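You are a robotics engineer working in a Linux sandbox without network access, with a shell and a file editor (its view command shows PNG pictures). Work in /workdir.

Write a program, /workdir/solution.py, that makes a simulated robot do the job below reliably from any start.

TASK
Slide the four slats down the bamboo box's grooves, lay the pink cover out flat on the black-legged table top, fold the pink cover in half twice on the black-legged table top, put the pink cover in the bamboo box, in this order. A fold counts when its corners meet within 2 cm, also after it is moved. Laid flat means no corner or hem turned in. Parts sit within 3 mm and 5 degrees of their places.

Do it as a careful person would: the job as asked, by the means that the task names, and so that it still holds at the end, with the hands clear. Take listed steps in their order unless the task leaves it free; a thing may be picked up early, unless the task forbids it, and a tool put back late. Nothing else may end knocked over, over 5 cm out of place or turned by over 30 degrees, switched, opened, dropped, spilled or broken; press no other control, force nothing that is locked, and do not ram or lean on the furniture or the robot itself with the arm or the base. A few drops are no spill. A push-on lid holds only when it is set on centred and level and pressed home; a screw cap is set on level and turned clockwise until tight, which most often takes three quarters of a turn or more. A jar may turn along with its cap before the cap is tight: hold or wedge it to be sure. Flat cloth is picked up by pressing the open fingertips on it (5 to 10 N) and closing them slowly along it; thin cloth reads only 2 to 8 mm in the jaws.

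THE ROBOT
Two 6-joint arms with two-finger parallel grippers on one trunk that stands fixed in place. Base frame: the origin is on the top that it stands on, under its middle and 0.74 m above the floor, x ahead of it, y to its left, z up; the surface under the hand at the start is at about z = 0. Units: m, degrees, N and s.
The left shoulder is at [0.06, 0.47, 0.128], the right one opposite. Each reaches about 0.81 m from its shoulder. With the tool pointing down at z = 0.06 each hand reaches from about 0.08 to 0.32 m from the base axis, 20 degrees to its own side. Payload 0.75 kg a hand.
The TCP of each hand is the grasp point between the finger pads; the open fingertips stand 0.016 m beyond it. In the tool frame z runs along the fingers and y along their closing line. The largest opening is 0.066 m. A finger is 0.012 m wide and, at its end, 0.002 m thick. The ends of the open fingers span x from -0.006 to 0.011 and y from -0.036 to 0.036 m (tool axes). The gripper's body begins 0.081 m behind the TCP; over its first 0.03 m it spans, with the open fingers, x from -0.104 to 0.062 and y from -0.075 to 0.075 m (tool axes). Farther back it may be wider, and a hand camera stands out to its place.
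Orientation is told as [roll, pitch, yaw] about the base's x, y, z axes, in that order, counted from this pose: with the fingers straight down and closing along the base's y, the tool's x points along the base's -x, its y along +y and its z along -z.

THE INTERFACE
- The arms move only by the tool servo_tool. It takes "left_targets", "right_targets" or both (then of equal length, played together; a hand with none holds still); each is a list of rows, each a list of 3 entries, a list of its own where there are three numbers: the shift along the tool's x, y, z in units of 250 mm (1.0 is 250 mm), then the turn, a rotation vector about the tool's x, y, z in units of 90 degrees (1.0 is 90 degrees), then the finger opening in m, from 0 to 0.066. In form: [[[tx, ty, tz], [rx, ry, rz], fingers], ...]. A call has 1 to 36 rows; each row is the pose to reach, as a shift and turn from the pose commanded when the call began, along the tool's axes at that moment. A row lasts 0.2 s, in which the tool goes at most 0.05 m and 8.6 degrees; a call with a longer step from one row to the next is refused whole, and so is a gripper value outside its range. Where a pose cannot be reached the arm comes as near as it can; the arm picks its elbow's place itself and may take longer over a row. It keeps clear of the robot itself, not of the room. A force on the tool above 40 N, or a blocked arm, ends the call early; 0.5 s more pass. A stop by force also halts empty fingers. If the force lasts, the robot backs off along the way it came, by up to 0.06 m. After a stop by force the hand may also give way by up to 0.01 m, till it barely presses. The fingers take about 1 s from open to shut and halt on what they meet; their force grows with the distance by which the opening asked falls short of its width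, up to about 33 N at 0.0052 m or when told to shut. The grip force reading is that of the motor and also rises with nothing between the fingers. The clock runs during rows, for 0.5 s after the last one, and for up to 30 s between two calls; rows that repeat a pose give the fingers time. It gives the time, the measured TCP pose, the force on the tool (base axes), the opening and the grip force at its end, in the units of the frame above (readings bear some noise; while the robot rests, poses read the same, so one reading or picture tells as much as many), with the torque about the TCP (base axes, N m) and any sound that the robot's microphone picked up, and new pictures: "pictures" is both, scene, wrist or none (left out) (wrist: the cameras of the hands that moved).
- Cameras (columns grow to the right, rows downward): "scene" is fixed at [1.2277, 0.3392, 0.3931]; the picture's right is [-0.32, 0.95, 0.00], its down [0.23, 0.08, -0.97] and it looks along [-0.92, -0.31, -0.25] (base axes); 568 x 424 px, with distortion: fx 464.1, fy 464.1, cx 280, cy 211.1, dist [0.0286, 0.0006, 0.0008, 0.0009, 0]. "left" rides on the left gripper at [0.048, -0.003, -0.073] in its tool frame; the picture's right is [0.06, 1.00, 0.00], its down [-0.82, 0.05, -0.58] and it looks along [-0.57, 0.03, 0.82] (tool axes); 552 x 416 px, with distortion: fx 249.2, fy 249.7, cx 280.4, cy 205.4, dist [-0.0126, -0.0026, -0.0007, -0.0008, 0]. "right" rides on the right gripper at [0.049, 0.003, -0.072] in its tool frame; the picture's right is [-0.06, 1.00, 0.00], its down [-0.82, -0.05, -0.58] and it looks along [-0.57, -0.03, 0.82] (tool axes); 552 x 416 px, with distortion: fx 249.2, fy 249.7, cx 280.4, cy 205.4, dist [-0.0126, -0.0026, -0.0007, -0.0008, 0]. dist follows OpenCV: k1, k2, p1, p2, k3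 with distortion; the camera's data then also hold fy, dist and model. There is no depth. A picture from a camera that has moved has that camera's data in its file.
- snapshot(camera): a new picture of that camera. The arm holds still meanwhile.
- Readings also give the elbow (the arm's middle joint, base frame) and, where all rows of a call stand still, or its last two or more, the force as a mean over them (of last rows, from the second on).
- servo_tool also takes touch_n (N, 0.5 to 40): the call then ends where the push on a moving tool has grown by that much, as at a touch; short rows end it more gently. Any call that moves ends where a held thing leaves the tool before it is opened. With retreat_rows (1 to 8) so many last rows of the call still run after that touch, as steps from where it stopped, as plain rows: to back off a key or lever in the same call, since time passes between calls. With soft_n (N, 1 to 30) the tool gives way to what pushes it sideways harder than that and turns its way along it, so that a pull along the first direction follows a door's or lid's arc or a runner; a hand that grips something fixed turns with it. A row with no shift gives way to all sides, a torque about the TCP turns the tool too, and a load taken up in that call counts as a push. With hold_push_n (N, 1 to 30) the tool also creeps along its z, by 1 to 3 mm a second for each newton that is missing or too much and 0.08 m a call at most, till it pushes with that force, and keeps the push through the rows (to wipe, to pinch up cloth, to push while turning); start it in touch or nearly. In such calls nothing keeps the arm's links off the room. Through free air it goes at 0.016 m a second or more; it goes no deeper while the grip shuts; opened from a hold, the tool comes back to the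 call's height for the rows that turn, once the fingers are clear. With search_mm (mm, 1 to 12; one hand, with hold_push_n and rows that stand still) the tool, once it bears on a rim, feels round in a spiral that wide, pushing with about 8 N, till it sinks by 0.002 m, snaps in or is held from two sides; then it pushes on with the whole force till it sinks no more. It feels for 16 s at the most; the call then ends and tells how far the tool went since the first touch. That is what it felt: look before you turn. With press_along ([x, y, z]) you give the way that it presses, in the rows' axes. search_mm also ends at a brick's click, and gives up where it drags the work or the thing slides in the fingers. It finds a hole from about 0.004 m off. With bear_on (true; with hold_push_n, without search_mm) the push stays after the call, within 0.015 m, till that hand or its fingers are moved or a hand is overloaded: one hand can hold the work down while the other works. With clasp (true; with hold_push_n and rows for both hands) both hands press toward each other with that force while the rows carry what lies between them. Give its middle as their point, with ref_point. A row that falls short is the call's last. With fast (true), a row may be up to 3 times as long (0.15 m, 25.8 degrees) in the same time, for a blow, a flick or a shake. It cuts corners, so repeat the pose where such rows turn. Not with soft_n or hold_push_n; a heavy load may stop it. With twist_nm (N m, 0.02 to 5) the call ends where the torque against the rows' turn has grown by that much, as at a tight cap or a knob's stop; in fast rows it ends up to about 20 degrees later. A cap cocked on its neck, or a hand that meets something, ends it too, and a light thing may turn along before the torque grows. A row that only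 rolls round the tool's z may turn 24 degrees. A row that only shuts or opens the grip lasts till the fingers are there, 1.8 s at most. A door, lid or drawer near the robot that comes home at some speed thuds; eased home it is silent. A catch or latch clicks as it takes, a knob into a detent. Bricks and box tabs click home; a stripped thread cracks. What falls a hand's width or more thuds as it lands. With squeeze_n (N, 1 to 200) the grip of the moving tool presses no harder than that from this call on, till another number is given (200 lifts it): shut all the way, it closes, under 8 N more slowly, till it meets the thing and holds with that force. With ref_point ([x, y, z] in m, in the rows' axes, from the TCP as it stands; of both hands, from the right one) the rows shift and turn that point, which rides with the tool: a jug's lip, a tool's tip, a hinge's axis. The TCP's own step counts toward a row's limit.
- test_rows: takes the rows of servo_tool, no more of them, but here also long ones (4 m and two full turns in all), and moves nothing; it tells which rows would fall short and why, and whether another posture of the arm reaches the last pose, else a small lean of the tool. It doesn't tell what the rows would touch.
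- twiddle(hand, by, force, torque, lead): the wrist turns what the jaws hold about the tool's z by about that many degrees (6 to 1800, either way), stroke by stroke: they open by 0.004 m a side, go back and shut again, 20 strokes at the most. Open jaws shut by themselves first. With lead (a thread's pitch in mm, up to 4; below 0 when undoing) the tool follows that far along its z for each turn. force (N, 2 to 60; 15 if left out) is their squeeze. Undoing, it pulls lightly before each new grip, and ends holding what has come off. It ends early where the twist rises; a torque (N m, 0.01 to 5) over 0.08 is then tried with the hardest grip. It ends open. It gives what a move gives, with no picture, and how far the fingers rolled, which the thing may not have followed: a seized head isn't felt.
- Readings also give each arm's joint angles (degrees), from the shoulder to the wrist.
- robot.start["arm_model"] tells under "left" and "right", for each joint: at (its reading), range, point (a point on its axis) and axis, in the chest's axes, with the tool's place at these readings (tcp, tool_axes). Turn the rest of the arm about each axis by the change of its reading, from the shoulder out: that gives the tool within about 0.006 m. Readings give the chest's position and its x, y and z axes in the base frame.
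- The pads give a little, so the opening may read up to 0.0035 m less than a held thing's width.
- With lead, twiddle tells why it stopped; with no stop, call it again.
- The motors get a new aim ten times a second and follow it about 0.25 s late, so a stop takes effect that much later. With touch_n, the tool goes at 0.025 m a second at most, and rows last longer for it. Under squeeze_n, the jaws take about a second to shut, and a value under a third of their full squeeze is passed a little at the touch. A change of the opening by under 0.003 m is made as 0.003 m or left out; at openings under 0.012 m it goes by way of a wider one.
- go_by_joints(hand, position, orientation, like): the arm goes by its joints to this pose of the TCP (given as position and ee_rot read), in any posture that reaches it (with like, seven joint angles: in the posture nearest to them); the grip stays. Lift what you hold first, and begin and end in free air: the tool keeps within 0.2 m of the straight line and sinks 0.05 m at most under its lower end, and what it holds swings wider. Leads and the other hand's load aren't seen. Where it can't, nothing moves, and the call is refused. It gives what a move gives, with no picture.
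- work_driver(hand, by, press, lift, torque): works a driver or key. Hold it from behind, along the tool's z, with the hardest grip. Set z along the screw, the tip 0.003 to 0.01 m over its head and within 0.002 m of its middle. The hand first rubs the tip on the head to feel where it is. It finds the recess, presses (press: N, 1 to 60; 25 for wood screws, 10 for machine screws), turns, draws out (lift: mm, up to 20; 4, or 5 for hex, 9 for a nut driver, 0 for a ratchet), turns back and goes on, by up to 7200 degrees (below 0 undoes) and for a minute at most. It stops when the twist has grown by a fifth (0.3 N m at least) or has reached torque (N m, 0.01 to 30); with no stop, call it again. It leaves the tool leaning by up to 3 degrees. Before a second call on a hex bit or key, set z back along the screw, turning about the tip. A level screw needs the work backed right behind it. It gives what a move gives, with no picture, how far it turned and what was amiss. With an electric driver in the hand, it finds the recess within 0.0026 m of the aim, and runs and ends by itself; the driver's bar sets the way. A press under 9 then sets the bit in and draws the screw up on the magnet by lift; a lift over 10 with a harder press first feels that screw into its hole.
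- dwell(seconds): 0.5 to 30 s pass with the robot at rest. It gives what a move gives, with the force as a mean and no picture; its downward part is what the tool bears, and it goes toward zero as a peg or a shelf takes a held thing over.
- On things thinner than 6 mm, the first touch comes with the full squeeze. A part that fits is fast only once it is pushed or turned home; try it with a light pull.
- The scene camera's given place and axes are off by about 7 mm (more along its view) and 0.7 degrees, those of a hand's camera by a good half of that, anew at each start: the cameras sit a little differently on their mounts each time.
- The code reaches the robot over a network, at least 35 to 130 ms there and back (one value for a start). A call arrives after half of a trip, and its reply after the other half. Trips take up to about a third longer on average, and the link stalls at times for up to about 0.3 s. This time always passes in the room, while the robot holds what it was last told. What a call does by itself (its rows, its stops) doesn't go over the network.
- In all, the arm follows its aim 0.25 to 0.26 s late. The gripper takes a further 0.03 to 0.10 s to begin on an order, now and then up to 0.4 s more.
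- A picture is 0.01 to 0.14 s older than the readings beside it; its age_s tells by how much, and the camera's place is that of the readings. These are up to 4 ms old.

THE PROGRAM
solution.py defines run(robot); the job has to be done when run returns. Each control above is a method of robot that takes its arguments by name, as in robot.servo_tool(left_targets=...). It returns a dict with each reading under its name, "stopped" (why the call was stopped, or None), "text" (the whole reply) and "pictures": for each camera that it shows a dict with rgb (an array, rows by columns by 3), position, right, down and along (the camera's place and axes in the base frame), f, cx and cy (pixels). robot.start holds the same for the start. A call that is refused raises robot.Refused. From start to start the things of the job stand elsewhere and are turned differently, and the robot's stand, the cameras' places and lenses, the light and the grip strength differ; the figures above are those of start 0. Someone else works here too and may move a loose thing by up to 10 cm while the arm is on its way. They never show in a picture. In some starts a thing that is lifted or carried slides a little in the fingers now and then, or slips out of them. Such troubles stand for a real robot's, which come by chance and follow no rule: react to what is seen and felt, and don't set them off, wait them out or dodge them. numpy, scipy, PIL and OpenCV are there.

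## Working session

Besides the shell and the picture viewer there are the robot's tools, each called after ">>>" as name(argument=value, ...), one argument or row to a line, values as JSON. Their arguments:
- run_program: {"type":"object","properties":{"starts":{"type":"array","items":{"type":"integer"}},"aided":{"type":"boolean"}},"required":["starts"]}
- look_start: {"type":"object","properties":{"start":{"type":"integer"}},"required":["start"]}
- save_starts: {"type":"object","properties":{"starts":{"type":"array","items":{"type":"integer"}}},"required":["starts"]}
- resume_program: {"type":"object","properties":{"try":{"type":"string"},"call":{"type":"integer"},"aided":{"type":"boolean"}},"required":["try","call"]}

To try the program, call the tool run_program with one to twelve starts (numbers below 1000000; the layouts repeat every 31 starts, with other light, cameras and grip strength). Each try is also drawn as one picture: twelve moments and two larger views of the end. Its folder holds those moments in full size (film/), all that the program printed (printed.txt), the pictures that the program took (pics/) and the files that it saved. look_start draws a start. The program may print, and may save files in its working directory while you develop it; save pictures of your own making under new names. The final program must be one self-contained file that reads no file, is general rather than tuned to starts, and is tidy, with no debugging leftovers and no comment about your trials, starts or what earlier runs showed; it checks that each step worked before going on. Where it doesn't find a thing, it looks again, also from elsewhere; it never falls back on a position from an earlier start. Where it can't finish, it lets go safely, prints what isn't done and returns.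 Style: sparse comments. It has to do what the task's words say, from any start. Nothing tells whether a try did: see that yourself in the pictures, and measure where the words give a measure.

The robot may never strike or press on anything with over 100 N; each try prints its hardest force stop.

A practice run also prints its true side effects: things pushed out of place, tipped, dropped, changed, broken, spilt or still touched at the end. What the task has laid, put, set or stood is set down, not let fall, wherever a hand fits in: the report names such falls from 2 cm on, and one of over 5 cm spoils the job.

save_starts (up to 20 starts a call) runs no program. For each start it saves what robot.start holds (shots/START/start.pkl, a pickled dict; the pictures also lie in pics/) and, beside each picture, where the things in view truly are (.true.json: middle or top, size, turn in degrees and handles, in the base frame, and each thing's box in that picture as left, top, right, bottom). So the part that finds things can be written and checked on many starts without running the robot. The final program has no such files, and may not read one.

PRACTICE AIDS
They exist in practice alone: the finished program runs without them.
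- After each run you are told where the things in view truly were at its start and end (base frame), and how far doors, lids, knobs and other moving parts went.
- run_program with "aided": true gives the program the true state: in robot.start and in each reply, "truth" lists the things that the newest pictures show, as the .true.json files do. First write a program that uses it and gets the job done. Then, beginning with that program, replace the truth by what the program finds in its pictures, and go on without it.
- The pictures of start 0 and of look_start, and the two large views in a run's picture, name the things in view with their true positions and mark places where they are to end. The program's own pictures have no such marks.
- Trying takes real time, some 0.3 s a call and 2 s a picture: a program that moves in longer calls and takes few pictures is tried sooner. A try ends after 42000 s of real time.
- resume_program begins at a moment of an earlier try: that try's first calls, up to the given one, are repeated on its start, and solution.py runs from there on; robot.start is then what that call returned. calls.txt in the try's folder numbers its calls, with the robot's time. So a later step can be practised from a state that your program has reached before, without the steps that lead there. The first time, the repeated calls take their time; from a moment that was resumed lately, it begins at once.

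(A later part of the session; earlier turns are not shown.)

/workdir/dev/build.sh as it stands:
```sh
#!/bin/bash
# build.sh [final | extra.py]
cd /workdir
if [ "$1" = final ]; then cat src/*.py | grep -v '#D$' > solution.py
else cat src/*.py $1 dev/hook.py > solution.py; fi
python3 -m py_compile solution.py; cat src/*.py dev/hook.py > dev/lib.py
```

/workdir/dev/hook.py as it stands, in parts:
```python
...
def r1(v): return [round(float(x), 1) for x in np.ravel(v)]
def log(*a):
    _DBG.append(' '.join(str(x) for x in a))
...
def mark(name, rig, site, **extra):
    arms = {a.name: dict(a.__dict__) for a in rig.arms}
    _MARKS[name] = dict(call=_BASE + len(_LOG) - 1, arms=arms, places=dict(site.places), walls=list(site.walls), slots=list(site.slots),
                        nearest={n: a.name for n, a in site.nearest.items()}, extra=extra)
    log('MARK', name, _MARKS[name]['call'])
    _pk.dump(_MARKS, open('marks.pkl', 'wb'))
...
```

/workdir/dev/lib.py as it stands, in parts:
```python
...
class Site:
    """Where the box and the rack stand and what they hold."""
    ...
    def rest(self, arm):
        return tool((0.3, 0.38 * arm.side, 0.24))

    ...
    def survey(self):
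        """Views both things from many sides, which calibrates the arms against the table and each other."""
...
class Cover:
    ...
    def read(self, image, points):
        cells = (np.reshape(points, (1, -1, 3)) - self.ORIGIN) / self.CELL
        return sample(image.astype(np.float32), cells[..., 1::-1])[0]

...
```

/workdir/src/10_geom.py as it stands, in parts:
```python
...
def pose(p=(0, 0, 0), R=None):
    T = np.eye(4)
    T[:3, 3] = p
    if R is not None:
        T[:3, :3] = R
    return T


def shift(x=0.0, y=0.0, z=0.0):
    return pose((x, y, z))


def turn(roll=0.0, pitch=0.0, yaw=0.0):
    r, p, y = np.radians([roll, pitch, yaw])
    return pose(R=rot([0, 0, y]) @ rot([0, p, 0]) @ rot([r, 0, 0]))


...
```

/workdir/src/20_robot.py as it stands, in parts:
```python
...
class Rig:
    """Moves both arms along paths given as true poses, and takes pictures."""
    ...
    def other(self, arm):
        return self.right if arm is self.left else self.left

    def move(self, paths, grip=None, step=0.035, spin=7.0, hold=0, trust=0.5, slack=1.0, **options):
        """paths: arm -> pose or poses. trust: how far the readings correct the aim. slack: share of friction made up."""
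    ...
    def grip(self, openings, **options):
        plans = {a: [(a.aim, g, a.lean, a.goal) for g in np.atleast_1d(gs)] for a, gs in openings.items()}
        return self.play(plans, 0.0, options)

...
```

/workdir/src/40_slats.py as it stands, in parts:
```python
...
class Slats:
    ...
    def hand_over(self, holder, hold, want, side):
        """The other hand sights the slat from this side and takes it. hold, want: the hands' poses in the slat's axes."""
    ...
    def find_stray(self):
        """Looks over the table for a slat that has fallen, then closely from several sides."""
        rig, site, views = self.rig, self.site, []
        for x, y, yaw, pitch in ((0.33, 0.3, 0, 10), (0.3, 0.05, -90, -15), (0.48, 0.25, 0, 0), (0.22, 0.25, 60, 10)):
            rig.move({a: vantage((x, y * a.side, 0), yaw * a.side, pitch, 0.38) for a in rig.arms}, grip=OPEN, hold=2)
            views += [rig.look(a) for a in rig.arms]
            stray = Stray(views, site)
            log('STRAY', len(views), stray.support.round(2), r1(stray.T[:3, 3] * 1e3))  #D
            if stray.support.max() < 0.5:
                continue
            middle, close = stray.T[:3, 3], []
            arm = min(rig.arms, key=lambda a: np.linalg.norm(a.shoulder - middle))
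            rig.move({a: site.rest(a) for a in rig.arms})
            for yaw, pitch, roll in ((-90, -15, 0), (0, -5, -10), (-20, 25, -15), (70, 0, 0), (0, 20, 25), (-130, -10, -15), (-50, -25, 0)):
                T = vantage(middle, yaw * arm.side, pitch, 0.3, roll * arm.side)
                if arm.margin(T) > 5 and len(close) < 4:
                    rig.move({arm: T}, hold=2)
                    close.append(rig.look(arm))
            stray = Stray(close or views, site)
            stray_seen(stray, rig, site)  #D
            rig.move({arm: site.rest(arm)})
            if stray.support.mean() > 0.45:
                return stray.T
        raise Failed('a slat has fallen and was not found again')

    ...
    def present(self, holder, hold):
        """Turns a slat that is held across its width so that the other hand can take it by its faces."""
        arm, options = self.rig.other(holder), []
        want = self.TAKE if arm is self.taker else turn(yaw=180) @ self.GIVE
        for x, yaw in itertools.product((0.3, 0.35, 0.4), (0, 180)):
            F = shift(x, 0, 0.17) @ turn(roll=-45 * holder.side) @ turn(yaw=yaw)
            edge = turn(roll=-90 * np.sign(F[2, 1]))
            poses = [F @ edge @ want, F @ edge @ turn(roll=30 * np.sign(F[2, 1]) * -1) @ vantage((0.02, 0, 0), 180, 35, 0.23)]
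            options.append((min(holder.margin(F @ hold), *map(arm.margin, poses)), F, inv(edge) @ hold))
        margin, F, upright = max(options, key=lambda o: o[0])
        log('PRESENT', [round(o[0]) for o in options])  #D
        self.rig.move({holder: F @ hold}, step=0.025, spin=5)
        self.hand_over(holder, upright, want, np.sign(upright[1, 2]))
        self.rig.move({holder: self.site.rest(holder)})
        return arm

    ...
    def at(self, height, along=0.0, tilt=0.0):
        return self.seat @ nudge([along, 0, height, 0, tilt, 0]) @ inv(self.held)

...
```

```bash
cd /workdir && python3 - <<'E'
import re
p='src/40_slats.py'; s=open(p).read()
a=s.index("        arm, options = self.rig.other(holder), []\n        want = self.TAKE")
b=s.index("        self.rig.move({holder: self.site.rest(holder)})\n        return arm")
s=s[:a]+'''        arm, side = self.rig.other(holder), holder.side
        want = self.TAKE if arm is self.taker else turn(yaw=180) @ self.GIVE
        self.rig.move({holder: shift(0.3, 0, 0.17) @ turn(roll=-45 * side) @ hold}, step=0.025, spin=5)
        self.hand_over(holder, turn(roll=-90 * side) @ hold, want, -side)
'''+s[b:]
s=s.replace("((-90, -15, 0), (0, -5, -10), (-20, 25, -15), (70, 0, 0), (0, 20, 25), (-130, -10, -15), (-50, -25, 0))","((-90, -15, 0), (0, -5, -10), (-20, 25, -15), (70, 0, 0), (0, 20, 25), (-50, -25, 0))")
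open(p,'w').write(s)
E
cat > exp/h1.py <<'E'
def drop(rig, arm, path, frac):
    n = 4 + int(frac * 9)
    rig.move({arm: path}, grip=[0.0] * max(n, 0) + [0.009])
    rig.grip({arm: [0.009, 0.03, 0.03]}); rig.grip({arm: 0.0})
    log('DROP', arm.name, r1(arm.pose[:3, 3] * 1e3), arm.width)
    raise Slipped

class Clumsy(Slats):
    todo = None
    def pass_over(self):
        giver = self.giver
        if self.todo in (0, 1):
            k, self.todo = self.todo, None
            spots = ((0.14, 45), (-0.07, 90))
            drop(self.rig, giver, [shift(0.3, y * giver.side, 0.16) @ turn(yaw=yaw * giver.side) @ self.GIVE for y, yaw in spots], (-0.45 + 0.4 * self.rng.random(), 0.1 + 0.6 * self.rng.random())[k])
        super().pass_over()
    def insert(self):
        if self.todo == 2:
            self.todo = None
            drop(self.rig, self.taker, [self.at(0.12), self.at(self.RIM + 0.02)], self.rng.random() - 0.2)
        super().insert()
    def thread(self):
        if self.todo == 3:
            self.todo = None
            self.rig.move({self.taker: self.at(self.RIM + 0.011, -0.002, 0.045)}, hold=1)
            drop(self.rig, self.taker, [self.taker.goal], -0.4)
        return super().thread()
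    def place(self, side):
        self.todo = self.plan.pop()
        log('PLAN', self.todo)
        super().place(side)

def run(robot):
    rig = Rig(robot); site = Site(rig); site.survey(); mark('survey', rig, site)
    S = Clumsy(rig, site); S.rng = np.random.default_rng(int(abs(robot.start['pictures']['scene']['position'][0]) * 1e5))
    S.plan = list(S.rng.permutation(4))
    S.run()
E
dev/build.sh exp/h1.py; cat dev/l.sh dev/tops.sh dev/sl.py
```

```text
#!/bin/bash
cd /workdir; r=${1:-$(ls runs | tail -1)}; echo $r
sed -n '/^ROOM\|^START/,$p' runs/$r/dbg.txt | grep -v '^  snap\|^  move\|^margins\|^MARK\|^  cand\|^  File\|^    ' | sed 's/np.float64//g; s/, /,/g' | cut -c1-200
#!/bin/bash
# tops.sh COLS SCALE RUNGLOB patterns...
cd /workdir; c=$1; s=$2; g=$3; shift; shift; shift
python3 - $c $s $(for r in runs/$g; do for p in "$@"; do ls $r/d_*$p*.png 2>/dev/null; done | sort -u; done) <<'P'
import sys; sys.path.insert(0,'dev'); from mont import mont
fs=sys.argv[3:]; mont(fs,'/tmp/a.png',int(sys.argv[1]),float(sys.argv[2]),[f.split('start')[1].split('/')[0]+' '+f.split('/d_')[1][4:-4].replace('top_','') for f in fs])
P
import re,sys
for d in sys.argv[1:]:
    print('\n==',d,end=''); F=''
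    for t in open(f'/workdir/runs/{d}/dbg.txt'):
        if t.startswith('pass'): print('\nP',t.split()[1],end=' ')
        if t.startswith('watch'): print('\n  W',re.sub(r'\s+',' ',t[6:].split('link')[0]),end=' ')
        m=re.search(r"\('r', \[.*?\], \[(.*?)\], \[.*?\], (.*?), \[.*?, .*?, (.*?)\]\)",t)
        if m: F='%.0fN'%float(m[3])+' dz%.0f'%float(m[1].split(',')[2])
        if 'STOP' in t and 'touch' not in t: print('STOP',t[8:90].strip(),end=' ')
        if 'home' in t: print(t.strip(),end=' ')
        m=re.search(r'ends \[(.*?), (.*?)\] est \[(.*?), (.*?), (.*?)\].*true (.*)',t)
        if m:
            k=re.search(r'\(\[.*?, .*?, (.*?)\], .*?, (\d+)\)',m[6])
            print('%.0f,%.0f %s%s|'%(float(m[1]),float(m[2]),F.split(' ')[0]+' s'+re.search(r'fit .*? \[(.*?)\]',t)[1].replace('.0','').replace(' ',''),' (%.0f/%s)'%(float(k[1])*1e3-float(m[5]),k[2]) if k else ''),end=' ')
```

>>> run_program(
  starts=[1,2,3,4,5,6],
  aided=true,
)

```text
start 1: the program ran to its end; ended at 214 s after 126 calls; force stops 0; side effects: none; picture: runs/045_start1/film.png
truly, at the start (base frame, m): side slat middle [0.386, 0.354, 0.034], turned -4.0 degrees; side slat middle [0.383, 0.304, 0.034], turned -4.0 degrees; side slat middle [0.379, 0.254, 0.034], turned -4.0 degrees; side slat middle [0.376, 0.204, 0.034], turned -4.0 degrees; pink cover middle [0.355, -0.059, 0.021], its own corners [[0.281, 0.054, 0.04], [0.318, -0.106, 0.003], [0.369, -0.193, 0.003], [0.449, 0.079, 0.01]], 32% lying open; black-legged table top top [0.29, -0.05, 0.0], turned -90.0 degrees; bamboo box top [0.305, -0.4, 0.009], turned 0.0 degrees; bamboo box middle [0.305, -0.4, 0.031], turned -90.0 degrees; yellow t-shirt middle [0.594, -0.5, 0.035], its own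 corners (two of the hem, then the upper outer ends) [[0.513, -0.495, 0.002], [0.589, -0.477, 0.001], [0.61, -0.598, 0.001], [0.533, -0.427, 0.003]], the middle of its top edge [0.686, -0.552, 0.002], 17% lying open; slat insert middle [0.381, 0.279, 0.012], turned -94.0 degrees
truly, at the end (base frame, m): side slat middle [0.386, 0.354, 0.034], turned -4.0 degrees; side slat middle [0.383, 0.304, 0.034], turned -4.0 degrees; side slat middle [0.379, 0.254, 0.034], turned -4.0 degrees; side slat middle [0.307, -0.525, 0.061], turned 180.0 degrees; pink cover middle [0.355, -0.059, 0.021], its own corners [[0.281, 0.054, 0.04], [0.318, -0.106, 0.003], [0.369, -0.193, 0.003], [0.449, 0.079, 0.01]], 32% lying open; bamboo box top [0.305, -0.4, 0.009], turned 0.0 degrees; bamboo box middle [0.305, -0.4, 0.031], turned -90.0 degrees; slat insert middle [0.381, 0.279, 0.012], turned -94.0 degrees; yellow t-shirt middle [0.594, -0.5, 0.035], its own corners (two of the hem, then the upper outer ends) [[0.513, -0.495, 0.002], [0.589, -0.477, 0.001], [0.61, -0.598, 0.001], [0.533, -0.427, 0.003]], the middle of its top edge [0.686, -0.552, 0.002], 17% lying open
 raise Failed('a slat has fallen and was not found again')
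<run_path>.Failed: a slat has fallen and was not found again

start 2: the program ran to its end; ended at 582 s after 326 calls; force stops 0; side effects: none; picture: runs/045_start2/film.png
truly, at the start (base frame, m): side slat middle [0.296, 0.347, 0.034], turned 19.0 degrees; side slat middle [0.313, 0.3, 0.034], turned 19.0 degrees; side slat middle [0.329, 0.252, 0.034], turned 19.0 degrees; side slat middle [0.345, 0.205, 0.034], turned 19.0 degrees; pink cover middle [0.355, -0.059, 0.021], its own corners [[0.281, 0.054, 0.04], [0.318, -0.106, 0.003], [0.369, -0.193, 0.003], [0.449, 0.079, 0.01]], 32% lying open; black-legged table top top [0.29, -0.05, 0.0], turned -90.0 degrees; bamboo box top [0.305, -0.4, 0.009], turned 0.0 degrees; slat insert middle [0.321, 0.276, 0.012], turned -71.0 degrees; bamboo box middle [0.305, -0.4, 0.031], turned -90.0 degrees; yellow t-shirt middle [0.594, -0.5, 0.035], its own corners (two of the hem, then the upper outer ends) [[0.513, -0.495, 0.002], [0.589, -0.477, 0.001], [0.61, -0.598, 0.001], [0.533, -0.427, 0.003]], the middle of its top edge [0.686, -0.552, 0.002], 17% lying open
truly, at the end (base frame, m): 
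 raise Failed('a slat has fallen and was not found again')
<run_path>.Failed: a slat has fallen and was not found again

start 3: the program ran to its end; ended at 125 s after 82 calls; force stops 0; side effects: none; picture: runs/045_start3/film.png
truly, at the start (base frame, m): side slat middle [0.319, 0.346, 0.034], turned -3.0 degrees; side slat middle [0.317, 0.296, 0.034], turned -3.0 degrees; side slat middle [0.314, 0.246, 0.034], turned -3.0 degrees; side slat middle [0.312, 0.196, 0.034], turned -3.0 degrees; pink cover middle [0.355, -0.059, 0.021], its own corners [[0.281, 0.054, 0.04], [0.318, -0.106, 0.003], [0.369, -0.193, 0.003], [0.449, 0.079, 0.01]], 32% lying open; black-legged table top top [0.29, -0.05, 0.0], turned -90.0 degrees; bamboo box top [0.305, -0.4, 0.009], turned 0.0 degrees; slat insert middle [0.316, 0.271, 0.012], turned -93.0 degrees; bamboo box middle [0.305, -0.4, 0.031], turned -90.0 degrees; yellow t-shirt middle [0.594, -0.5, 0.035], its own corners (two of the hem, then the upper outer ends) [[0.513, -0.495, 0.002], [0.589, -0.477, 0.001], [0.61, -0.598, 0.001], [0.533, -0.427, 0.003]], the middle of its top edge [0.686, -0.552, 0.002], 17% lying open
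truly, at the end (base frame, m): side slat middle [0.319, 0.346, 0.034], turned -3.0 degrees; side slat middle [0.317, 0.296, 0.034], turned -3.0 degrees; side slat middle [0.314, 0.246, 0.034], turned -3.0 degrees; side slat middle [0.308, -0.525, 0.061], turned 180.0 degrees; pink cover middle [0.355, -0.059, 0.021], its own corners [[0.281, 0.054, 0.04], [0.318, -0.106, 0.003], [0.369, -0.193, 0.003], [0.449, 0.079, 0.01]], 32% lying open; black-legged table top top [0.29, -0.05, 0.0], turned -90.0 degrees; bamboo box top [0.305, -0.4, 0.009], turned 0.0 degrees; slat insert middle [0.316, 0.271, 0.012], turned -93.0 degrees; bamboo box middle [0.305, -0.4, 0.031], turned -90.0 degrees
 raise Failed('a slat has fallen and was not found again')
<run_path>.Failed: a slat has fallen and was not found again

start 4: the program ran to its end; ended at 390 s after 233 calls; force stops 0; side effects: cb floor is still touched; cb side3 is still touched; picture: runs/045_start4/film.png
truly, at the start (base frame, m): side slat middle [0.367, 0.349, 0.034], turned -6.0 degrees; side slat middle [0.361, 0.299, 0.034], turned -6.0 degrees; side slat middle [0.356, 0.249, 0.034], turned -6.0 degrees; side slat middle [0.351, 0.2, 0.034], turned -6.0 degrees; pink cover middle [0.355, -0.059, 0.021], its own corners [[0.281, 0.054, 0.04], [0.318, -0.106, 0.003], [0.369, -0.193, 0.003], [0.449, 0.079, 0.01]], 32% lying open; black-legged table top top [0.29, -0.05, 0.0], turned -90.0 degrees; bamboo box top [0.305, -0.4, 0.009], turned 0.0 degrees; slat insert middle [0.359, 0.274, 0.012], turned -96.0 degrees; bamboo box middle [0.305, -0.4, 0.031], turned -90.0 degrees; yellow t-shirt middle [0.594, -0.5, 0.035], its own corners (two of the hem, then the upper outer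 ends) [[0.513, -0.495, 0.002], [0.589, -0.477, 0.001], [0.61, -0.598, 0.001], [0.533, -0.427, 0.003]], the middle of its top edge [0.686, -0.552, 0.002], 17% lying open
truly, at the end (base frame, m): side slat middle [0.367, 0.349, 0.034], turned -6.0 degrees; side slat middle [0.361, 0.299, 0.034], turned -6.0 degrees; side slat middle [0.356, 0.249, 0.034], turned -6.0 degrees; side slat middle [0.312, -0.529, 0.105], turned 180.0 degrees; pink cover middle [0.355, -0.059, 0.02], its own corners [[0.281, 0.054, 0.04], [0.318, -0.106, 0.003], [0.369, -0.194, 0.003], [0.449, 0.079, 0.01]], 32% lying open; bamboo box top [0.304, -0.402, 0.009], turned -1.0 degrees; bamboo box middle [0.304, -0.402, 0.031], turned -91.0 degrees; yellow t-shirt middle [0.594, -0.5, 0.035], its own corners (two of the hem, then the upper outer ends) [[0.513, -0.495, 0.002], [0.589, -0.477, 0.001], [0.61, -0.598, 0.001], [0.533, -0.427, 0.003]], the middle of its top edge [0.686, -0.552, 0.002], 17% lying open; panel insert middle [0.23, -0.345, -0.228], turned -90.0 degrees; slotted jig middle [0.64, -0.78, -0.04], turned 180.0 degrees
insert
    raise Failed('a slat would not go down its grooves')
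<run_path>.Failed: a slat would not go down its grooves

start 5: the program ran to its end; ended at 165 s after 101 calls; force stops 0; side effects: none; picture: runs/045_start5/film.png
truly, at the start (base frame, m): side slat middle [0.361, 0.353, 0.034], turned -9.0 degrees; side slat middle [0.353, 0.304, 0.034], turned -9.0 degrees; side slat middle [0.344, 0.254, 0.034], turned -9.0 degrees; side slat middle [0.336, 0.205, 0.034], turned -9.0 degrees; pink cover middle [0.355, -0.059, 0.021], its own corners [[0.281, 0.054, 0.04], [0.318, -0.106, 0.003], [0.369, -0.193, 0.003], [0.449, 0.079, 0.01]], 32% lying open; bamboo box top [0.305, -0.4, 0.009], turned 0.0 degrees; slat insert middle [0.348, 0.279, 0.012], turned -99.0 degrees; bamboo box middle [0.305, -0.4, 0.031], turned -90.0 degrees; yellow t-shirt middle [0.594, -0.5, 0.035], its own corners (two of the hem, then the upper outer ends) [[0.513, -0.495, 0.002], [0.589, -0.477, 0.001], [0.61, -0.598, 0.001], [0.533, -0.427, 0.003]], the middle of its top edge [0.686, -0.552, 0.002], 17% lying open
truly, at the end (base frame, m): side slat middle [0.361, 0.353, 0.034], turned -9.0 degrees; side slat middle [0.353, 0.304, 0.034], turned -9.0 degrees; side slat middle [0.344, 0.254, 0.034], turned -9.0 degrees; side slat middle [0.309, -0.525, 0.061], turned -180.0 degrees; pink cover middle [0.355, -0.059, 0.021], its own corners [[0.281, 0.054, 0.04], [0.318, -0.106, 0.003], [0.369, -0.193, 0.003], [0.449, 0.079, 0.01]], 32% lying open; bamboo box top [0.305, -0.4, 0.009], turned 0.0 degrees; bamboo box middle [0.305, -0.4, 0.031], turned -90.0 degrees; slat insert middle [0.348, 0.279, 0.012], turned -99.0 degrees; yellow t-shirt middle [0.594, -0.5, 0.035], its own corners (two of the hem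, then the upper outer ends) [[0.513, -0.495, 0.002], [0.589, -0.477, 0.001], [0.61, -0.598, 0.001], [0.533, -0.427, 0.003]], the middle of its top edge [0.686, -0.552, 0.002], 17% lying open
 raise Failed('a slat has fallen and was not found again')
<run_path>.Failed: a slat has fallen and was not found again

start 6: the program ran to its end; ended at 646 s after 356 calls; force stops 0; side effects: none; picture: runs/045_start6/film.png
truly, at the start (base frame, m): side slat middle [0.316, 0.343, 0.034], turned 3.0 degrees; side slat middle [0.319, 0.293, 0.034], turned 3.0 degrees; side slat middle [0.322, 0.243, 0.034], turned 3.0 degrees; side slat middle [0.324, 0.193, 0.034], turned 3.0 degrees; pink cover middle [0.355, -0.059, 0.021], its own corners [[0.281, 0.054, 0.04], [0.318, -0.106, 0.003], [0.369, -0.193, 0.003], [0.449, 0.079, 0.01]], 32% lying open; black-legged table top top [0.29, -0.05, 0.0], turned -90.0 degrees; bamboo box top [0.305, -0.4, 0.009], turned 0.0 degrees; bamboo box middle [0.305, -0.4, 0.031], turned -90.0 degrees; yellow t-shirt middle [0.594, -0.5, 0.035], its own corners (two of the hem, then the upper outer ends) [[0.513, -0.495, 0.002], [0.589, -0.477, 0.001], [0.61, -0.598, 0.001], [0.533, -0.427, 0.003]], the middle of its top edge [0.686, -0.552, 0.002], 17% lying open; slat insert middle [0.32, 0.268, 0.012], turned -87.0 degrees
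truly, at the end (base frame, m): side slat middle [0.305, -0.276, 0.035], turned 180.0 degrees; side slat middle [0.43, -0.402, 0.035], turned -90.0 degrees; side slat middle [0.18, -0.4, 0.035], turned -90.0 degrees; side slat middle [0.305, -0.525, 0.035], turned 0.0 degrees; pink cover middle [0.355, -0.059, 0.021], its own corners [[0.278, 0.068, 0.011], [0.318, -0.106, 0.003], [0.369, -0.194, 0.003], [0.449, 0.079, 0.01]], 33% lying open; bamboo box top [0.305, -0.4, 0.009], turned 0.0 degrees; bamboo box middle [0.305, -0.4, 0.031], turned -90.0 degrees; yellow t-shirt middle [0.594, -0.5, 0.035], its own corners (two of the hem, then the upper outer ends) [[0.513, -0.495, 0.002], [0.589, -0.477, 0.001], [0.61, -0.598, 0.001], [0.533, -0.427, 0.003]], the middle of its top edge [0.686, -0.552, 0.002], 17% lying open; slat insert middle [0.323, 0.264, 0.012], turned -87.0 degrees
```

```bash
cd /workdir && for s in 1 2 3 4 5 6; do echo "== $s"; grep -E '^(PLAN|DROP|STRAY|CLOSE|GRIPS|PICK|SLIPPED|pass|   share|   drift|   home|  STOP)' runs/045_start$s/dbg.txt | grep -v touch | sed 's/np.float64//g; s/, /,/g' | cut -c1-170; done
```

```text
== 1
PLAN 3
   share [(0.98),(0.61),(0.81),(0.83)] 0
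pass 0.91 194 [-2.0,0.4,-1.6] [ 1.22 -0.44  0.05]
DROP right [327.6,-530.5,109.0] 0.0
SLIPPED [0.0659,0.0]
STRAY 2 [0.   0.58] [313.1,-538.5,55.8]
CLOSE [0.78 0.65 0.02 0.22] [304.9,-531.7,62.7] [([-2.1,-6.7,1.7],-0.5,10,13)]
STRAY 4 [ 0.    0.63 -0.43  0.  ] [306.1,-556.1,30.7]
CLOSE [0.63 0.73 0.04 0.26] [305.0,-532.1,63.0] [([-2.0,-7.1,2.0],-0.6,13,13)]
STRAY 6 [ 0.    0.63 -0.45  0.    0.    0.36] [308.8,-554.3,33.1]
CLOSE [0.62 0.64 0.01 0.16] [306.0,-532.4,63.7] [([-1.0,-7.4,2.7],-0.7,13,13)]
STRAY 8 [ 0.    0.58 -1.    0.    0.    0.36  0.    0.86] [312.2,-540.3,52.6]
CLOSE [0.7  0.6  0.   0.26] [306.7,-532.1,62.2] [([-0.3,-7.1,1.2],-0.8,8,13)]
== 2
PLAN 0
   share [(0.9),(0.73),(0.8),(0.94)] 0
DROP left [301.8,22.0,174.9] 0.0
SLIPPED [0.0,0.0659]
STRAY 2 [0.55 0.07] [317.5,115.6,35.7]
CLOSE [0.2  0.94 0.91 0.71] [330.0,107.7,7.1] [([4.0,1.7,0.1],-0.1,84,87)]
GRIPS [((-18.9),'l',0.066,(0.05)),((-18.6),'l',0.066,(0.05)),((-18.5),'r',0.066,(0.05)),((-17.9),'l',0.066,(0.03)),((-17.6),'l',0.066,(0.03))]
PICK left 0.0511
pass 0.9 194 [1.4,-0.6,3.5] [-3.5   0.2  -0.77]
  STOP ["stopped in row 17 (right hand): the force on the tool changed by as much as was asked; the commanded pose now lies on the row's line,as far along as the tool got
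   drift [-0.2,0.8] [0.0]
   home [-0.2,-0.1] 0.77 150
PLAN 1
   share [(0.71),(0.78),(0.94)] 0
DROP left [301.6,23.1,173.2] 0.0
SLIPPED [0.0,0.0659]
STRAY 2 [0.65 0.27] [268.3,81.1,14.0]
CLOSE [-0.08  0.71  0.66  0.92] [268.3,82.7,17.1] [([4.3,-0.3,1.1],0.2,79,82)]
GRIPS [((-18.9),'l',0.066,(0.05)),((-17.9),'l',0.066,(0.03)),((-17.9),'l',0.066,(0.05)),((-17.8),'r',0.066,(0.05)),((-17.4),'l',0.066,(0.08))]
PICK left 0.0511
pass 0.83 194 [1.6,-2.3,1.2] [-4.45  0.69 -1.71]
  STOP ["stopped in row 17 (right hand): the force on the tool changed by as much as was asked; the commanded pose now lies on the row's line,as far along as the tool got
   drift [-6.6,-1.2] [-0.3]
   home [-2.9,2.1] 0.7 111
PLAN 2
   share [(0.86),(0.97)] 0
pass 0.92 194 [-0.9,1.2,1.5] [ 1.49 -0.07  0.14]
DROP right [192.7,-379.3,111.8] 0.0
SLIPPED [0.03,0.0]
STRAY 2 [0.   0.83] [264.1,-137.0,43.4]
CLOSE [0.87 0.69 0.91 0.86] [266.6,-135.4,30.2] [([5.6,1.6,4.2],0.0,1,0)]
GRIPS [((-19.5),'r',0.03,(-0.02)),((-19.4),'r',0.03,(-0.02)),((-18.1),'l',0.03,(0.09))]
PICK right 0.0048
  STOP ["stopped in row 17 (right hand): the force on the tool changed by as much as was asked; the commanded pose now lies on the row's line,as far along as the tool got
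   drift [-15.8,-5.4] [1.2]
   home [-0.8,1.0] 0.86 111
PLAN 3
   share [(0.97)] 0
pass 0.9 194 [-1.8,0.8,0.8] [ 1.55 -0.57 -0.04]
DROP right [331.5,-273.3,108.9] 0.0048
SLIPPED [0.0659,0.0048]
STRAY 2 [0. 0.] [14.8,-33.4,70.8]
STRAY 4 [ 0.   -0.88  0.7   0.  ] [325.3,-343.0,33.8]
CLOSE [ 0.36 -0.1  -1.    0.94] [395.2,-227.1,44.4] []
STRAY 6 [0. 0. 0. 0. 0. 0.] [45.7,12.8,70.9]
STRAY 8 [0. 0. 0. 0. 0. 0. 0. 0.] [-98.0,494.8,46.4]
== 3
PLAN 3
   share [(0.98),(0.61),(0.76),(0.94)] 0
pass 0.91 194 [-0.5,0.8,0.0] [ 1.08 -1.04 -0.31]
DROP right [327.2,-524.0,113.2] 0.0
SLIPPED [0.066,0.0]
STRAY 2 [0. 0.] [-16.0,-5.2,43.1]
STRAY 4 [0. 0. 0. 0.] [1.1,-10.5,74.3]
STRAY 6 [0. 0. 0. 0. 0. 0.] [0.1,-17.9,92.6]
STRAY 8 [0. 0. 0. 0. 0. 0. 0. 0.] [17.2,12.7,90.1]
== 4
PLAN 2
   share [(0.98),(0.75),(0.78),(0.92)] 0
pass 0.89 194 [-1.6,1.5,-0.6] [ 0.92 -0.3   0.11]
DROP right [321.1,-523.6,113.9] 0.0
SLIPPED [0.03,0.0]
STRAY 2 [0.04 0.77] [287.1,-153.5,45.1]
CLOSE [0.47 0.81 0.07 0.5 ] [293.2,-164.0,34.2] [([-1.8,4.0,3.2],-0.4,4,3)]
GRIPS [((-19.5),'r',0.03,(-0.02)),((-19.3),'r',0.03,(-0.02))]
PICK right 0.0049
  STOP ["stopped in row 5 (right hand): the force on the tool changed by as much as was asked; the commanded pose now lies on the row's line,as far along as the tool got"
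  STOP ["stopped in row 5 (right hand): the force on the tool changed by as much as was asked; the commanded pose now lies on the row's line,as far along as the tool got"
  STOP ["stopped in row 4 (right hand): the force on the tool changed by as much as was asked; the commanded pose now lies on the row's line,as far along as the tool got"
  STOP ["stopped in row 6 (right hand): the force on the tool changed by as much as was asked; the commanded pose now lies on the row's line,as far along as the tool got"
  STOP ["stopped in row 5 (right hand): the force on the tool changed by as much as was asked; the commanded pose now lies on the row's line,as far along as the tool got"
== 5
PLAN 3
   share [(0.9),(0.59),(0.78),(0.93)] 0
  STOP ['stopped in row 4 (left hand): the held thing left the tool; the commanded pose is now the measured one']
   share [(0.89),(0.94),(0.75),(0.88)] 0
pass 0.87 194 [0.6,0.6,-1.1] [ 1.02 -0.63 -0.25]
DROP right [319.6,-523.1,107.2] 0.0048
SLIPPED [0.066,0.0048]
STRAY 2 [0.   0.33] [307.3,-541.4,41.0]
STRAY 4 [ 0.    0.35 -0.24  0.  ] [306.5,-553.0,24.8]
STRAY 6 [ 0.    0.32 -0.47  0.    0.    0.25] [308.1,-539.2,43.9]
STRAY 8 [ 0.    0.3  -0.64  0.    0.    0.23  0.    0.78] [307.1,-535.3,48.4]
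CLOSE [0. 0. 0. 0.] [-87.8,-54.0,35.7] [([-431.8,-308.0,1.7],74.8,87,0)]
== 6
PLAN 0
   share [(0.98),(0.78),(0.79),(0.98)] 0
DROP left [299.4,21.7,176.4] 0.0
SLIPPED [0.0,0.0659]
STRAY 2 [0.52 0.  ] [322.9,129.6,8.0]
CLOSE [0.82 0.89 0.97 0.9 ] [325.7,130.2,8.2] [([-3.3,3.2,0.2],-0.5,84,86)]
GRIPS [((-18.7),'l',0.066,(0.05)),((-18.5),'r',0.066,(0.05)),((-17.7),'l',0.066,(0.03)),((-17.4),'l',0.066,(0.08)),((-17.2),'l',0.066,(0.08))]
  STOP ["stopped in row 5 (left hand): the force on the tool changed by as much as was asked; the commanded pose now lies on the row's line,as far along as the tool got"]
PICK left 0.0512
pass 0.88 194 [-3.2,-2.3,3.6] [ 0.8  -0.55  0.75]
  STOP ["stopped in row 17 (right hand): the force on the tool changed by as much as was asked; the commanded pose now lies on the row's line,as far along as the tool got
   drift [1.3,-0.3] [0.3]
   home [-2.4,-1.7] 0.77 75
PLAN 2
   share [(0.87),(0.79),(0.97)] 0
pass 0.9 194 [-2.0,2.3,0.1] [ 1.52 -0.98 -0.02]
DROP right [176.8,-376.8,111.6] 0.0
SLIPPED [0.0301,0.0]
STRAY 2 [0.   0.71] [228.7,-183.5,74.2]
CLOSE [0.94 0.95 0.86 0.97] [239.1,-176.6,30.1] []
GRIPS [((-19.5),'r',0.03,(-0.02)),((-19.4),'r',0.03,(-0.02)),((-18.0),'l',0.03,(0.09))]
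PICK right 0.0051
  STOP ["stopped in row 16 (right hand): the force on the tool changed by as much as was asked; the commanded pose now lies on the row's line,as far along as the tool got
   drift [-0.0,-2.7] [0.3]
   home [1.6,1.2] 0.77 145
PLAN 3
   share [(0.81),(0.99)] 0
pass 0.91 194 [-0.7,2.6,-4.0] [ 1.3  -4.39 -0.15]
DROP right [430.3,-376.5,105.9] 0.0051
SLIPPED [0.0659,0.0051]
STRAY 2 [0.   0.59] [438.6,-395.3,48.3]
CLOSE [0.76 0.94 0.53 0.93] [430.4,-392.8,63.0] [([1.4,4.2,2.0],-0.0,12,13)]
GRIPS [((-19.5),'r',0.03,(-0.02)),((-18.5),'r',0.03,(-0.02))]
PICK right 0.0051
  STOP ["stopped in row 17 (right hand): the force on the tool changed by as much as was asked; the commanded pose now lies on the row's line,as far along as the tool got
   drift [-2.9,-0.9] [0.9]
   home [0.4,2.0] 0.69 147
PLAN 1
   share [(0.98)] 0
DROP left [299.6,22.3,177.2] 0.0
SLIPPED [0.0,0.0659]
STRAY 2 [0.6 0. ] [317.3,148.6,28.5]
CLOSE [0.9  0.94 0.95 0.92] [323.8,147.9,19.7] [([-3.2,2.9,-0.3],0.3,79,78)]
GRIPS [((-19.0),'l',0.066,(0.05)),((-18.0),'l',0.066,(0.03)),((-18.0),'l',0.066,(0.05)),((-17.7),'r',0.066,(0.05)),((-17.5),'l',0.066,(0.08))]
  STOP ["stopped in row 6 (left hand): the force on the tool changed by as much as was asked; the commanded pose now lies on the row's line,as far along as the tool got"]
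PICK left 0.0512
  STOP ['stopped in row 7 (left hand): the held thing left the tool; the commanded pose is now the measured one']
SLIPPED [0.0,0.0659]
STRAY 2 [0.57 0.  ] [332.6,154.2,20.5]
CLOSE [0.87 0.93 0.96 0.92] [331.7,155.1,21.9] [([-2.3,3.1,-0.1],-0.1,76,76)]
GRIPS [((-18.7),'l',0.066,(0.05)),((-17.7),'l',0.066,(0.03)),((-17.7),'l',0.066,(0.05)),((-17.4),'r',0.066,(0.05)),((-17.2),'l',0.066,(0.08))]
  STOP ["stopped in row 6 (left hand): the force on the tool changed by as much as was asked; the commanded pose now lies on the row's line,as far along as the tool got"]
PICK left 0.0512
pass 0.86 194 [-0.6,-0.6,-1.0] [-0.91  0.37  0.34]
  STOP ["stopped in row 17 (right hand): the force on the tool changed by as much as was asked; the commanded pose now lies on the row's line,as far along as the tool got
   drift [-0.7,-0.6] [-0.2]
   home [-0.4,-0.2] 0.98 152
```

```bash
cd /workdir && cat src/30_vision.py
```

```text
# ---------------------------------------------------------------- pictures

def camera_pose(picture):
    u, _, vt = np.linalg.svd(np.column_stack([picture['right'], picture['down'], picture['along']]))
    return pose(picture['position'], u @ vt)


def sample(image, uv, border=cv2.BORDER_REPLICATE):
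    uv = np.asarray(uv, np.float32)
    return cv2.remap(image, uv[..., 0], uv[..., 1], cv2.INTER_LINEAR, borderMode=border)


def disc(radius):
    return cv2.getStructuringElement(cv2.MORPH_ELLIPSE, (2 * radius + 1, 2 * radius + 1))


class View:
    """A picture from a hand's camera, placed by that arm's calibration."""
    FINGER = np.array([(0.007, 0, 0.017), (-0.007, 0, 0.017), (0.007, 0.003, 0.017), (0.013, 0.1, -0.034),
                       (-0.05, 0.1, -0.06), (-0.03, 0.005, -0.07)])

    def __init__(self, picture, arm):
        self.rgb = np.asarray(picture['rgb'])[..., :3]
        self.T = camera_pose(picture)
        self.K = np.array([[picture['f'], 0, picture['cx']], [0, picture.get('fy', picture['f']), picture['cy']], [0, 0, 1]])
        self.dist = np.array(picture.get('dist', np.zeros(5)), float)
        self.image = cv2.GaussianBlur(self.rgb.astype(np.float32), (0, 0), 0.7)
        self.height, self.width = self.rgb.shape[:2]
        self.arm, self.q = arm, arm.solve(self.T @ inv(arm.lens))
        self.place()
        self.hidden = np.zeros((self.height, self.width), np.float32)
        for side in (1, -1):
            C = carry(inv(self.T) @ self.hand, (self.FINGER + [0, arm.width / 2, 0]) * [1, side, 1]) @ self.K.T
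            cv2.fillConvexPoly(self.hidden, cv2.convexHull((C[:, :2] / C[:, 2:]).astype(np.int32)), 1)
        self.hidden = cv2.dilate(self.hidden, disc(3))

    def place(self):
        self.hand = self.arm.true_pose(self.q)
        self.T = self.hand @ self.arm.lens @ nudge(self.arm.mount)

    def pixels(self, points):
        C = (np.asarray(points, float) - self.T[:3, 3]) @ self.T[:3, :3]
        z = np.maximum(C[..., 2], 1e-3)
        x, y = np.clip(C[..., 0] / z, -2, 2), np.clip(C[..., 1] / z, -2, 2)
        k1, k2, p1, p2, k3 = self.dist
        r2 = x * x + y * y
        g = 1 + r2 * (k1 + r2 * (k2 + r2 * k3))
        return np.stack([self.K[0, 0] * (x * g + 2 * p1 * x * y + p2 * (r2 + 2 * x * x)) + self.K[0, 2],
                         self.K[1, 1] * (y * g + 2 * p2 * x * y + p1 * (r2 + 2 * y * y)) + self.K[1, 2]], -1)

    def rays(self, uv):
        xy = cv2.undistortPoints(np.asarray(uv, float).reshape(-1, 1, 2), self.K, self.dist)[:, 0]
        return np.c_[xy, np.ones(len(xy))] @ self.T[:3, :3].T

    def ground(self, uv, z=0.0):
        d = self.rays(uv)
        return self.T[:3, 3] + d * ((z - self.T[2, 3]) / np.minimum(d[:, 2], -1e-3))[:, None]

    def inside(self, uv, border=3):
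        return ((uv > border) & (uv < [self.width - 1 - border, self.height - 1 - border])).all(-1)

    def doubt(self, T, mm, degrees):
        """An uncertainty of the hand's pose, expressed as one of a thing at pose T."""
        A = adjoint(inv(T) @ self.hand)
        return A @ spread(mm, degrees) @ A.T


# ---------------------------------------------------------------- rigid things, fitted by their edges

SLAT = np.array([0.237, 0.006, 0.052])
BOX_HALF, POST_IN, POST_TOP, FLOOR, GROOVE_AT, MOUTH = 0.137, 0.113, 0.062, 0.008, 0.125, 0.0045
LEDGE = POST_TOP - 0.003
WIDE = (16, 12, 8, 6, 4, 3, 2, 2)
RACK_HALF, RACK_SLOTS = (0.135, 0.1), (-0.075, -0.025, 0.025, 0.075)


class Shape:
    """Points on a thing's edges, and the blocks that may hide them."""

    def __init__(self):
        self.P, self.D, self.tags, self.blocks = np.zeros((0, 3)), np.zeros((0, 3)), np.zeros(0, int), []

    def edge(self, a, b, tag=-1):
        a, b = np.array(a, float), np.array(b, float)
        length = np.linalg.norm(b - a)
        n = max(1, int(length / (0.003 if length > 0.03 else 0.0015)) - 1)
        self.P = np.vstack([self.P, a + np.outer(np.arange(1, n + 1) / (n + 1), b - a)])
        self.D = np.vstack([self.D, np.tile(unit(b - a), (n, 1))])
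        self.tags = np.r_[self.tags, [tag] * n]

    def ring(self, corners, z, tag=-1):
        for a, b in zip(corners, corners[1:] + corners[:1]):
            self.edge((*a, z), (*b, z), tag)

    def block(self, centre, size, tag=-1, foot=False):
        (x0, y0, z0), (x1, y1, z1) = np.subtract(centre, np.divide(size, 2)), np.add(centre, np.divide(size, 2))
        corners = [(x0, y0), (x1, y0), (x1, y1), (x0, y1)]
        self.ring(corners, z1, tag)
        if foot:
            self.ring(corners, z0)
        for c in corners:
            self.edge((*c, z0), (*c, z1))
        self.blocks.append([(x0, y0, z0), (x1, y1, z1)])

    def visible(self, eye):
        blocks = np.array(self.blocks).reshape(-1, 2, 3)
        d = eye - self.P
        d = np.where(np.abs(d) < 1e-9, 1e-9, d)[:, None]
        a, b = (blocks[:, 0] + 1e-4 - self.P[:, None]) / d, (blocks[:, 1] - 1e-4 - self.P[:, None]) / d
        enter, leave = np.minimum(a, b).max(2), np.maximum(a, b).min(2)
        return ~((enter < leave) & (leave > 0) & (enter < 1)).any(1)


def wall_pose(side):
    """Where the slat of this side (0 to 3) sits in the box."""
    return turn(yaw=90 * side) @ shift(0, GROOVE_AT, FLOOR + SLAT[2] / 2)


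def slot_pose(slot):
    return shift(0, RACK_SLOTS[slot], FLOOR + SLAT[2] / 2)


def box_shape(walls=()):
    shape = Shape()
    shape.block((0, 0, FLOOR / 2), (2 * BOX_HALF, 2 * BOX_HALF, FLOOR), foot=True)
    o, i, near, far = BOX_HALF, POST_IN, GROOVE_AT - MOUTH, GROOVE_AT + MOUTH
    for sx, sy in itertools.product((-1, 1), repeat=2):
        def mirrored(corners):
            return [(sx * a, sy * b) for a, b in corners]
        shape.ring(mirrored([(o, o), (i, o), (i, far), (near, far), (near, near), (far, near), (far, i), (o, i)]), POST_TOP)
        shape.ring(mirrored([(i, i), (near, i), (near, near), (i, near)]), POST_TOP)
        for c in mirrored([(o, o), (i, o), (o, i), (i, i), (i, near + 0.001), (i, far - 0.001), (near + 0.001, i), (far - 0.001, i)]):
            shape.edge((*c, FLOOR), (*c, LEDGE))
        xy = np.sort(mirrored([(i, i), (o, o)]), axis=0)
        shape.blocks.append([(*xy[0], FLOOR), (*xy[1], POST_TOP)])
    for side in walls:
        T = wall_pose(side)
        shape.block(T[:3, 3], np.abs(T[:3, :3]) @ SLAT, tag=side)
    return shape


def rack_shape(slots):
    shape = Shape()
    shape.block((0, 0, FLOOR / 2), (2 * RACK_HALF[0], 2 * RACK_HALF[1], FLOOR), foot=True)
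    shape.blocks.append([(-0.047, -0.095, FLOOR), (0.047, 0.095, 0.024)])
    for slot in slots:
        shape.block(slot_pose(slot)[:3, 3], SLAT, tag=slot)
    return shape


def slat_shape(view, T, box=None):
    """The outline of a slat at about pose T, as this view sees it past the posts of a box."""
    shape, eye = Shape(), carry(inv(T), view.T[:3, 3])
    for axis, a, b in itertools.product(range(3), (-1, 1), (-1, 1)):
        middle = np.roll([0, a, b], axis) * SLAT / 2
        if (eye * np.sign(middle) > SLAT / 2).sum() == 1:
            shape.edge(middle - np.eye(3)[axis] * SLAT / 2, middle + np.eye(3)[axis] * SLAT / 2)
    if box is not None:
        posts = box_shape()
        posts.P = carry(inv(box) @ T, shape.P)
        clear = posts.visible(carry(inv(box), view.T[:3, 3]))
        shape.P, shape.D, shape.tags = shape.P[clear], shape.D[clear], shape.tags[clear]
    return shape


class Fit:
    """Pulls a shape's edges onto those of a picture, from pose T with the given uncertainty."""

    def __init__(self, view, shape, T, doubt, radii=(8, 6, 4, 3, 2, 2), start=np.zeros(6)):
        self.view, self.shape, self.T = view, shape, T @ nudge(start)
        self.score, self.count, self.tags, self.hits = 0.0, 0, np.zeros(0, int), np.zeros(0, bool)
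        prior = np.linalg.inv(doubt)
        for radius in radii:
            index, normal, found, strength = self.match(radius)
            if (strength > 0).sum() < 12:
                self.score = 0.0
                return
            P = shape.P[index]
            for _ in range(3):
                uv = view.pixels(carry(self.T, P))
                miss = ((found - uv) * normal).sum(1)
                J = np.column_stack([((view.pixels(carry(self.T @ nudge(1e-4 * e), P)) - uv) * normal).sum(1) / 1e-4
                                     for e in np.eye(6)])
                weight = strength / (1 + (miss / (0.25 * radius)) ** 2) / (0.8 * radius) ** 2
                self.info, self.pull = J.T @ (J * weight[:, None]), J.T @ (weight * miss)
                step = np.linalg.solve(self.info + prior, self.pull + prior @ gap(self.T, T))
                self.pull -= self.info @ step
                self.T = self.T @ nudge(step)
            self.tags, self.hits = shape.tags[index], (np.abs(miss - J @ step) < 0.9) & (strength > 0)
            self.count, self.score = len(index), self.hits.sum() / max(len(index), 40)

    def match(self, radius):
        view, shape = self.view, self.shape
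        uv = view.pixels(carry(self.T, shape.P))
        ok = shape.visible(carry(inv(self.T), view.T[:3, 3])) & view.inside(uv) & (sample(view.hidden, uv[None])[0] < 0.01)
        index, uv = np.flatnonzero(ok), uv[ok]
        if not len(index):
            return index, uv, uv, np.zeros(0)
        along = view.pixels(carry(self.T, shape.P[index] + 1e-3 * shape.D[index])) - uv
        along /= np.linalg.norm(along, axis=1, keepdims=True) + 1e-9
        normal = along[:, ::-1] * [-1, 1]
        s = np.arange(-radius - 1.5, radius + 1.6, 0.5)
        line = uv[:, None] + normal[:, None] * s[:, None]
        profile = sum(sample(view.image, line + k * along[:, None]) for k in (-1.5, 0, 1.5)) / 3
        g = np.linalg.norm(profile[:, 4:] - profile[:, :-4], axis=2) / (profile[:, 2:-2].mean(2) + 30)
        g *= sample(view.hidden, line[:, 2:-2]) < 0.01
        before, here, after, s = g[:, :-2], g[:, 1:-1], g[:, 2:], s[3:-3]
        peak = (here > before) & (here >= after) & (before > 0) & (after > 0) & (here > 0.06)
        merit = np.minimum(here, 0.3) * peak * np.exp(-0.5 * (s / (0.7 * radius)) ** 2)
        best = np.arange(len(index)), merit.argmax(1)
        a, b, c = before[best], here[best], after[best]
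        offset = s[best[1]] + np.clip(0.25 * (a - c) / np.minimum(a - 2 * b + c, -1e-9), -0.25, 0.25)
        return index, normal, uv + normal * offset[:, None], np.minimum(b / 0.15, 1) * peak[best]

    @property
    def quality(self):
        return self.score * min(1, self.count / (0.35 * len(self.shape.P)))

    def share(self, tag):
        """How much of one part's top edges was found where it belongs."""
        mine = self.tags == tag
        return self.hits[mine].sum() / max(mine.sum(), 30)


def edge_strength(view, shape, poses):
    """How well a picture shows the shape's edges at each of many poses that lie close together."""
    smooth = np.log(cv2.GaussianBlur(view.image, (0, 0), 0.6) + 20)
    uv = view.pixels(np.einsum('nij,pj->npi', poses[:, :3, :3], shape.P) + poses[:, None, :3, 3])
    along = view.pixels(carry(poses[len(poses) // 2], shape.P + 1e-3 * shape.D)) - uv[len(poses) // 2]
    along /= np.linalg.norm(along, axis=1, keepdims=True)
    gx, gy = (sample(cv2.Sobel(smooth, cv2.CV_32F, *d) / 8 * (1 - view.hidden)[..., None], uv, cv2.BORDER_CONSTANT)
              for d in ((1, 0), (0, 1)))
    return np.sqrt(np.minimum(np.linalg.norm(gy * along[:, :1] - gx * along[:, 1:], axis=2), 0.5)).mean(1)


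def best_fit(view, shape, T, doubt, good=0.75, tries=10):
    """Fits from several starting poses until one is good."""
    fits = [Fit(view, shape, T, doubt)]
    for start in np.random.default_rng(0).multivariate_normal(np.zeros(6), doubt, tries):
        if fits[-1].score > good:
            break
        fits.append(Fit(view, shape, T, doubt, WIDE, start * (len(fits) > 1)))
    return max(fits, key=lambda f: f.score)


def search(view, shape, period, mm, degrees, about=0.0):
    """Looks for a shape anywhere on the table in this picture."""
    smooth = np.log(cv2.GaussianBlur(view.image, (0, 0), 1.0) + 20)
    gx, gy = (cv2.Sobel(smooth, cv2.CV_32F, *d) / 8 for d in ((1, 0), (0, 1)))
    bins = 8
    maps = []
    for angle in np.arange(bins) * math.pi / bins:
        across = np.linalg.norm(gy * math.cos(angle) - gx * math.sin(angle), axis=2)
        along = np.linalg.norm(gx * math.cos(angle) + gy * math.sin(angle), axis=2)
        edge = np.clip((across - 1.5 * along - 0.025) / 0.05, 0, 1) * (1 - view.hidden)
        maps.append(cv2.GaussianBlur(cv2.dilate(edge.astype(np.float32), disc(3)), (0, 0), 3))
    maps = np.array(maps)
    top = np.flatnonzero((np.abs(shape.D[:, 2]) < 0.5) & (shape.P[:, 2] > 0.001))[::5]
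    middle = view.ground([[view.width / 2, view.height / 3]])[0]
    offsets = np.arange(-0.3, 0.301, 0.01)
    grid = np.array([(middle[0] + a, middle[1] + b, 0) for a in offsets for b in offsets])
    options = []
    for yaw in about + np.arange(-period / 2, period / 2, 5.0):
        P = grid[:, None] + carry(turn(yaw=yaw), shape.P[top])
        uv = view.pixels(P)
        d = view.pixels(P + carry(turn(yaw=yaw), 0.003 * shape.D[top])) - uv
        k = np.round(np.arctan2(d[..., 1], d[..., 0]) / math.pi * bins).astype(int) % bins
        ok = view.inside(uv)
        u, v = (np.where(ok, uv[..., i], 0).astype(int) for i in (0, 1))
        merit = (maps[k, v, u] * ok).mean(1)
        options += [(merit[i], *grid[i, :2], yaw) for i in np.argsort(-merit)[:6]]
    tried, fits = [], []
    for _, x, y, yaw in sorted(options, reverse=True):
        if len(tried) < 10 and all(math.hypot(x - a, y - b) > 0.015 or abs(wrap(yaw - c, period)) > 7 for a, b, c in tried):
            tried.append((x, y, yaw))
            T = shift(x, y) @ turn(yaw=yaw)
            fits.append(Fit(view, shape, T, view.doubt(T, mm, degrees) + spread((20, 20, 0), (0, 0, 8)), WIDE))
    fit = max(fits, key=lambda f: f.quality)
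    if 0.4 < fit.score < 0.72:
        T = on_table(fit.T)
        fit = max(fit, best_fit(view, shape, T, view.doubt(T, mm, degrees), tries=30), key=lambda f: f.quality)
    return fit


def calibrate(arms, fits, places):
    """Solves for joint offsets, camera mounts and the things' places from fits given as (thing, fit)."""
    names = list(places)
    sigma = np.r_[np.tile(np.r_[np.radians([1.5, 0.5, 0.5, 3.5, 2, 2]), [0.005, 0.005, 0.003],
                                np.radians([0.3] * 3), [0.004] * 3, np.radians([0.3] * 3)], 2),
                  np.ones(3 * len(names))]
    seen = [inv(fit.view.T) @ fit.T for _, fit in fits]
    for softness in (1e4, 1e3, 100, 30, 20, 20):
        H = np.diag(sigma ** -2.0)
        b = -H @ np.r_[np.concatenate([np.r_[a.offsets, a.base, a.mount] for a in arms]), np.zeros(3 * len(names))]
        for (name, fit), relative in zip(fits, seen):
            view, arm = fit.view, fit.view.arm
            view.place()
            fit.T = view.T @ relative
            J = np.zeros((6, len(sigma)))
            k, n = 18 * arms.index(arm), 36 + 3 * names.index(name)
            J[:, k:k + 6] = -adjoint(inv(fit.T) @ pose(view.hand[:3, 3])) @ arm.chain(view.q + arm.offsets)[1]
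            J[:, k + 6:k + 12] = -adjoint(inv(fit.T) @ pose(arm.shoulder))
            J[:, k + 12:k + 18] = -adjoint(inv(relative))
            J[[0, 1, 5], [n, n + 1, n + 2]] = 1
            soften = np.linalg.inv(np.eye(6) + fit.info @ view.doubt(fit.T, 0.3, 0.06))
            info, miss = soften @ fit.info, gap(fit.T, places[name])
            fit.chi = miss @ info @ miss
            weight = 1 / (1 + fit.chi / softness)
            H += weight * J.T @ info @ J
            b += weight * J.T @ (soften @ fit.pull - info @ miss)
        step = np.linalg.solve(H, b)
        for arm, x in zip(arms, step[:36].reshape(2, 3, 6)):
            arm.offsets, arm.base, arm.mount = x + [arm.offsets, arm.base, arm.mount]
        for name, x in zip(names, step[36:].reshape(-1, 3)):
            places[name] = places[name] @ nudge([x[0], x[1], 0, 0, 0, x[2]])
```

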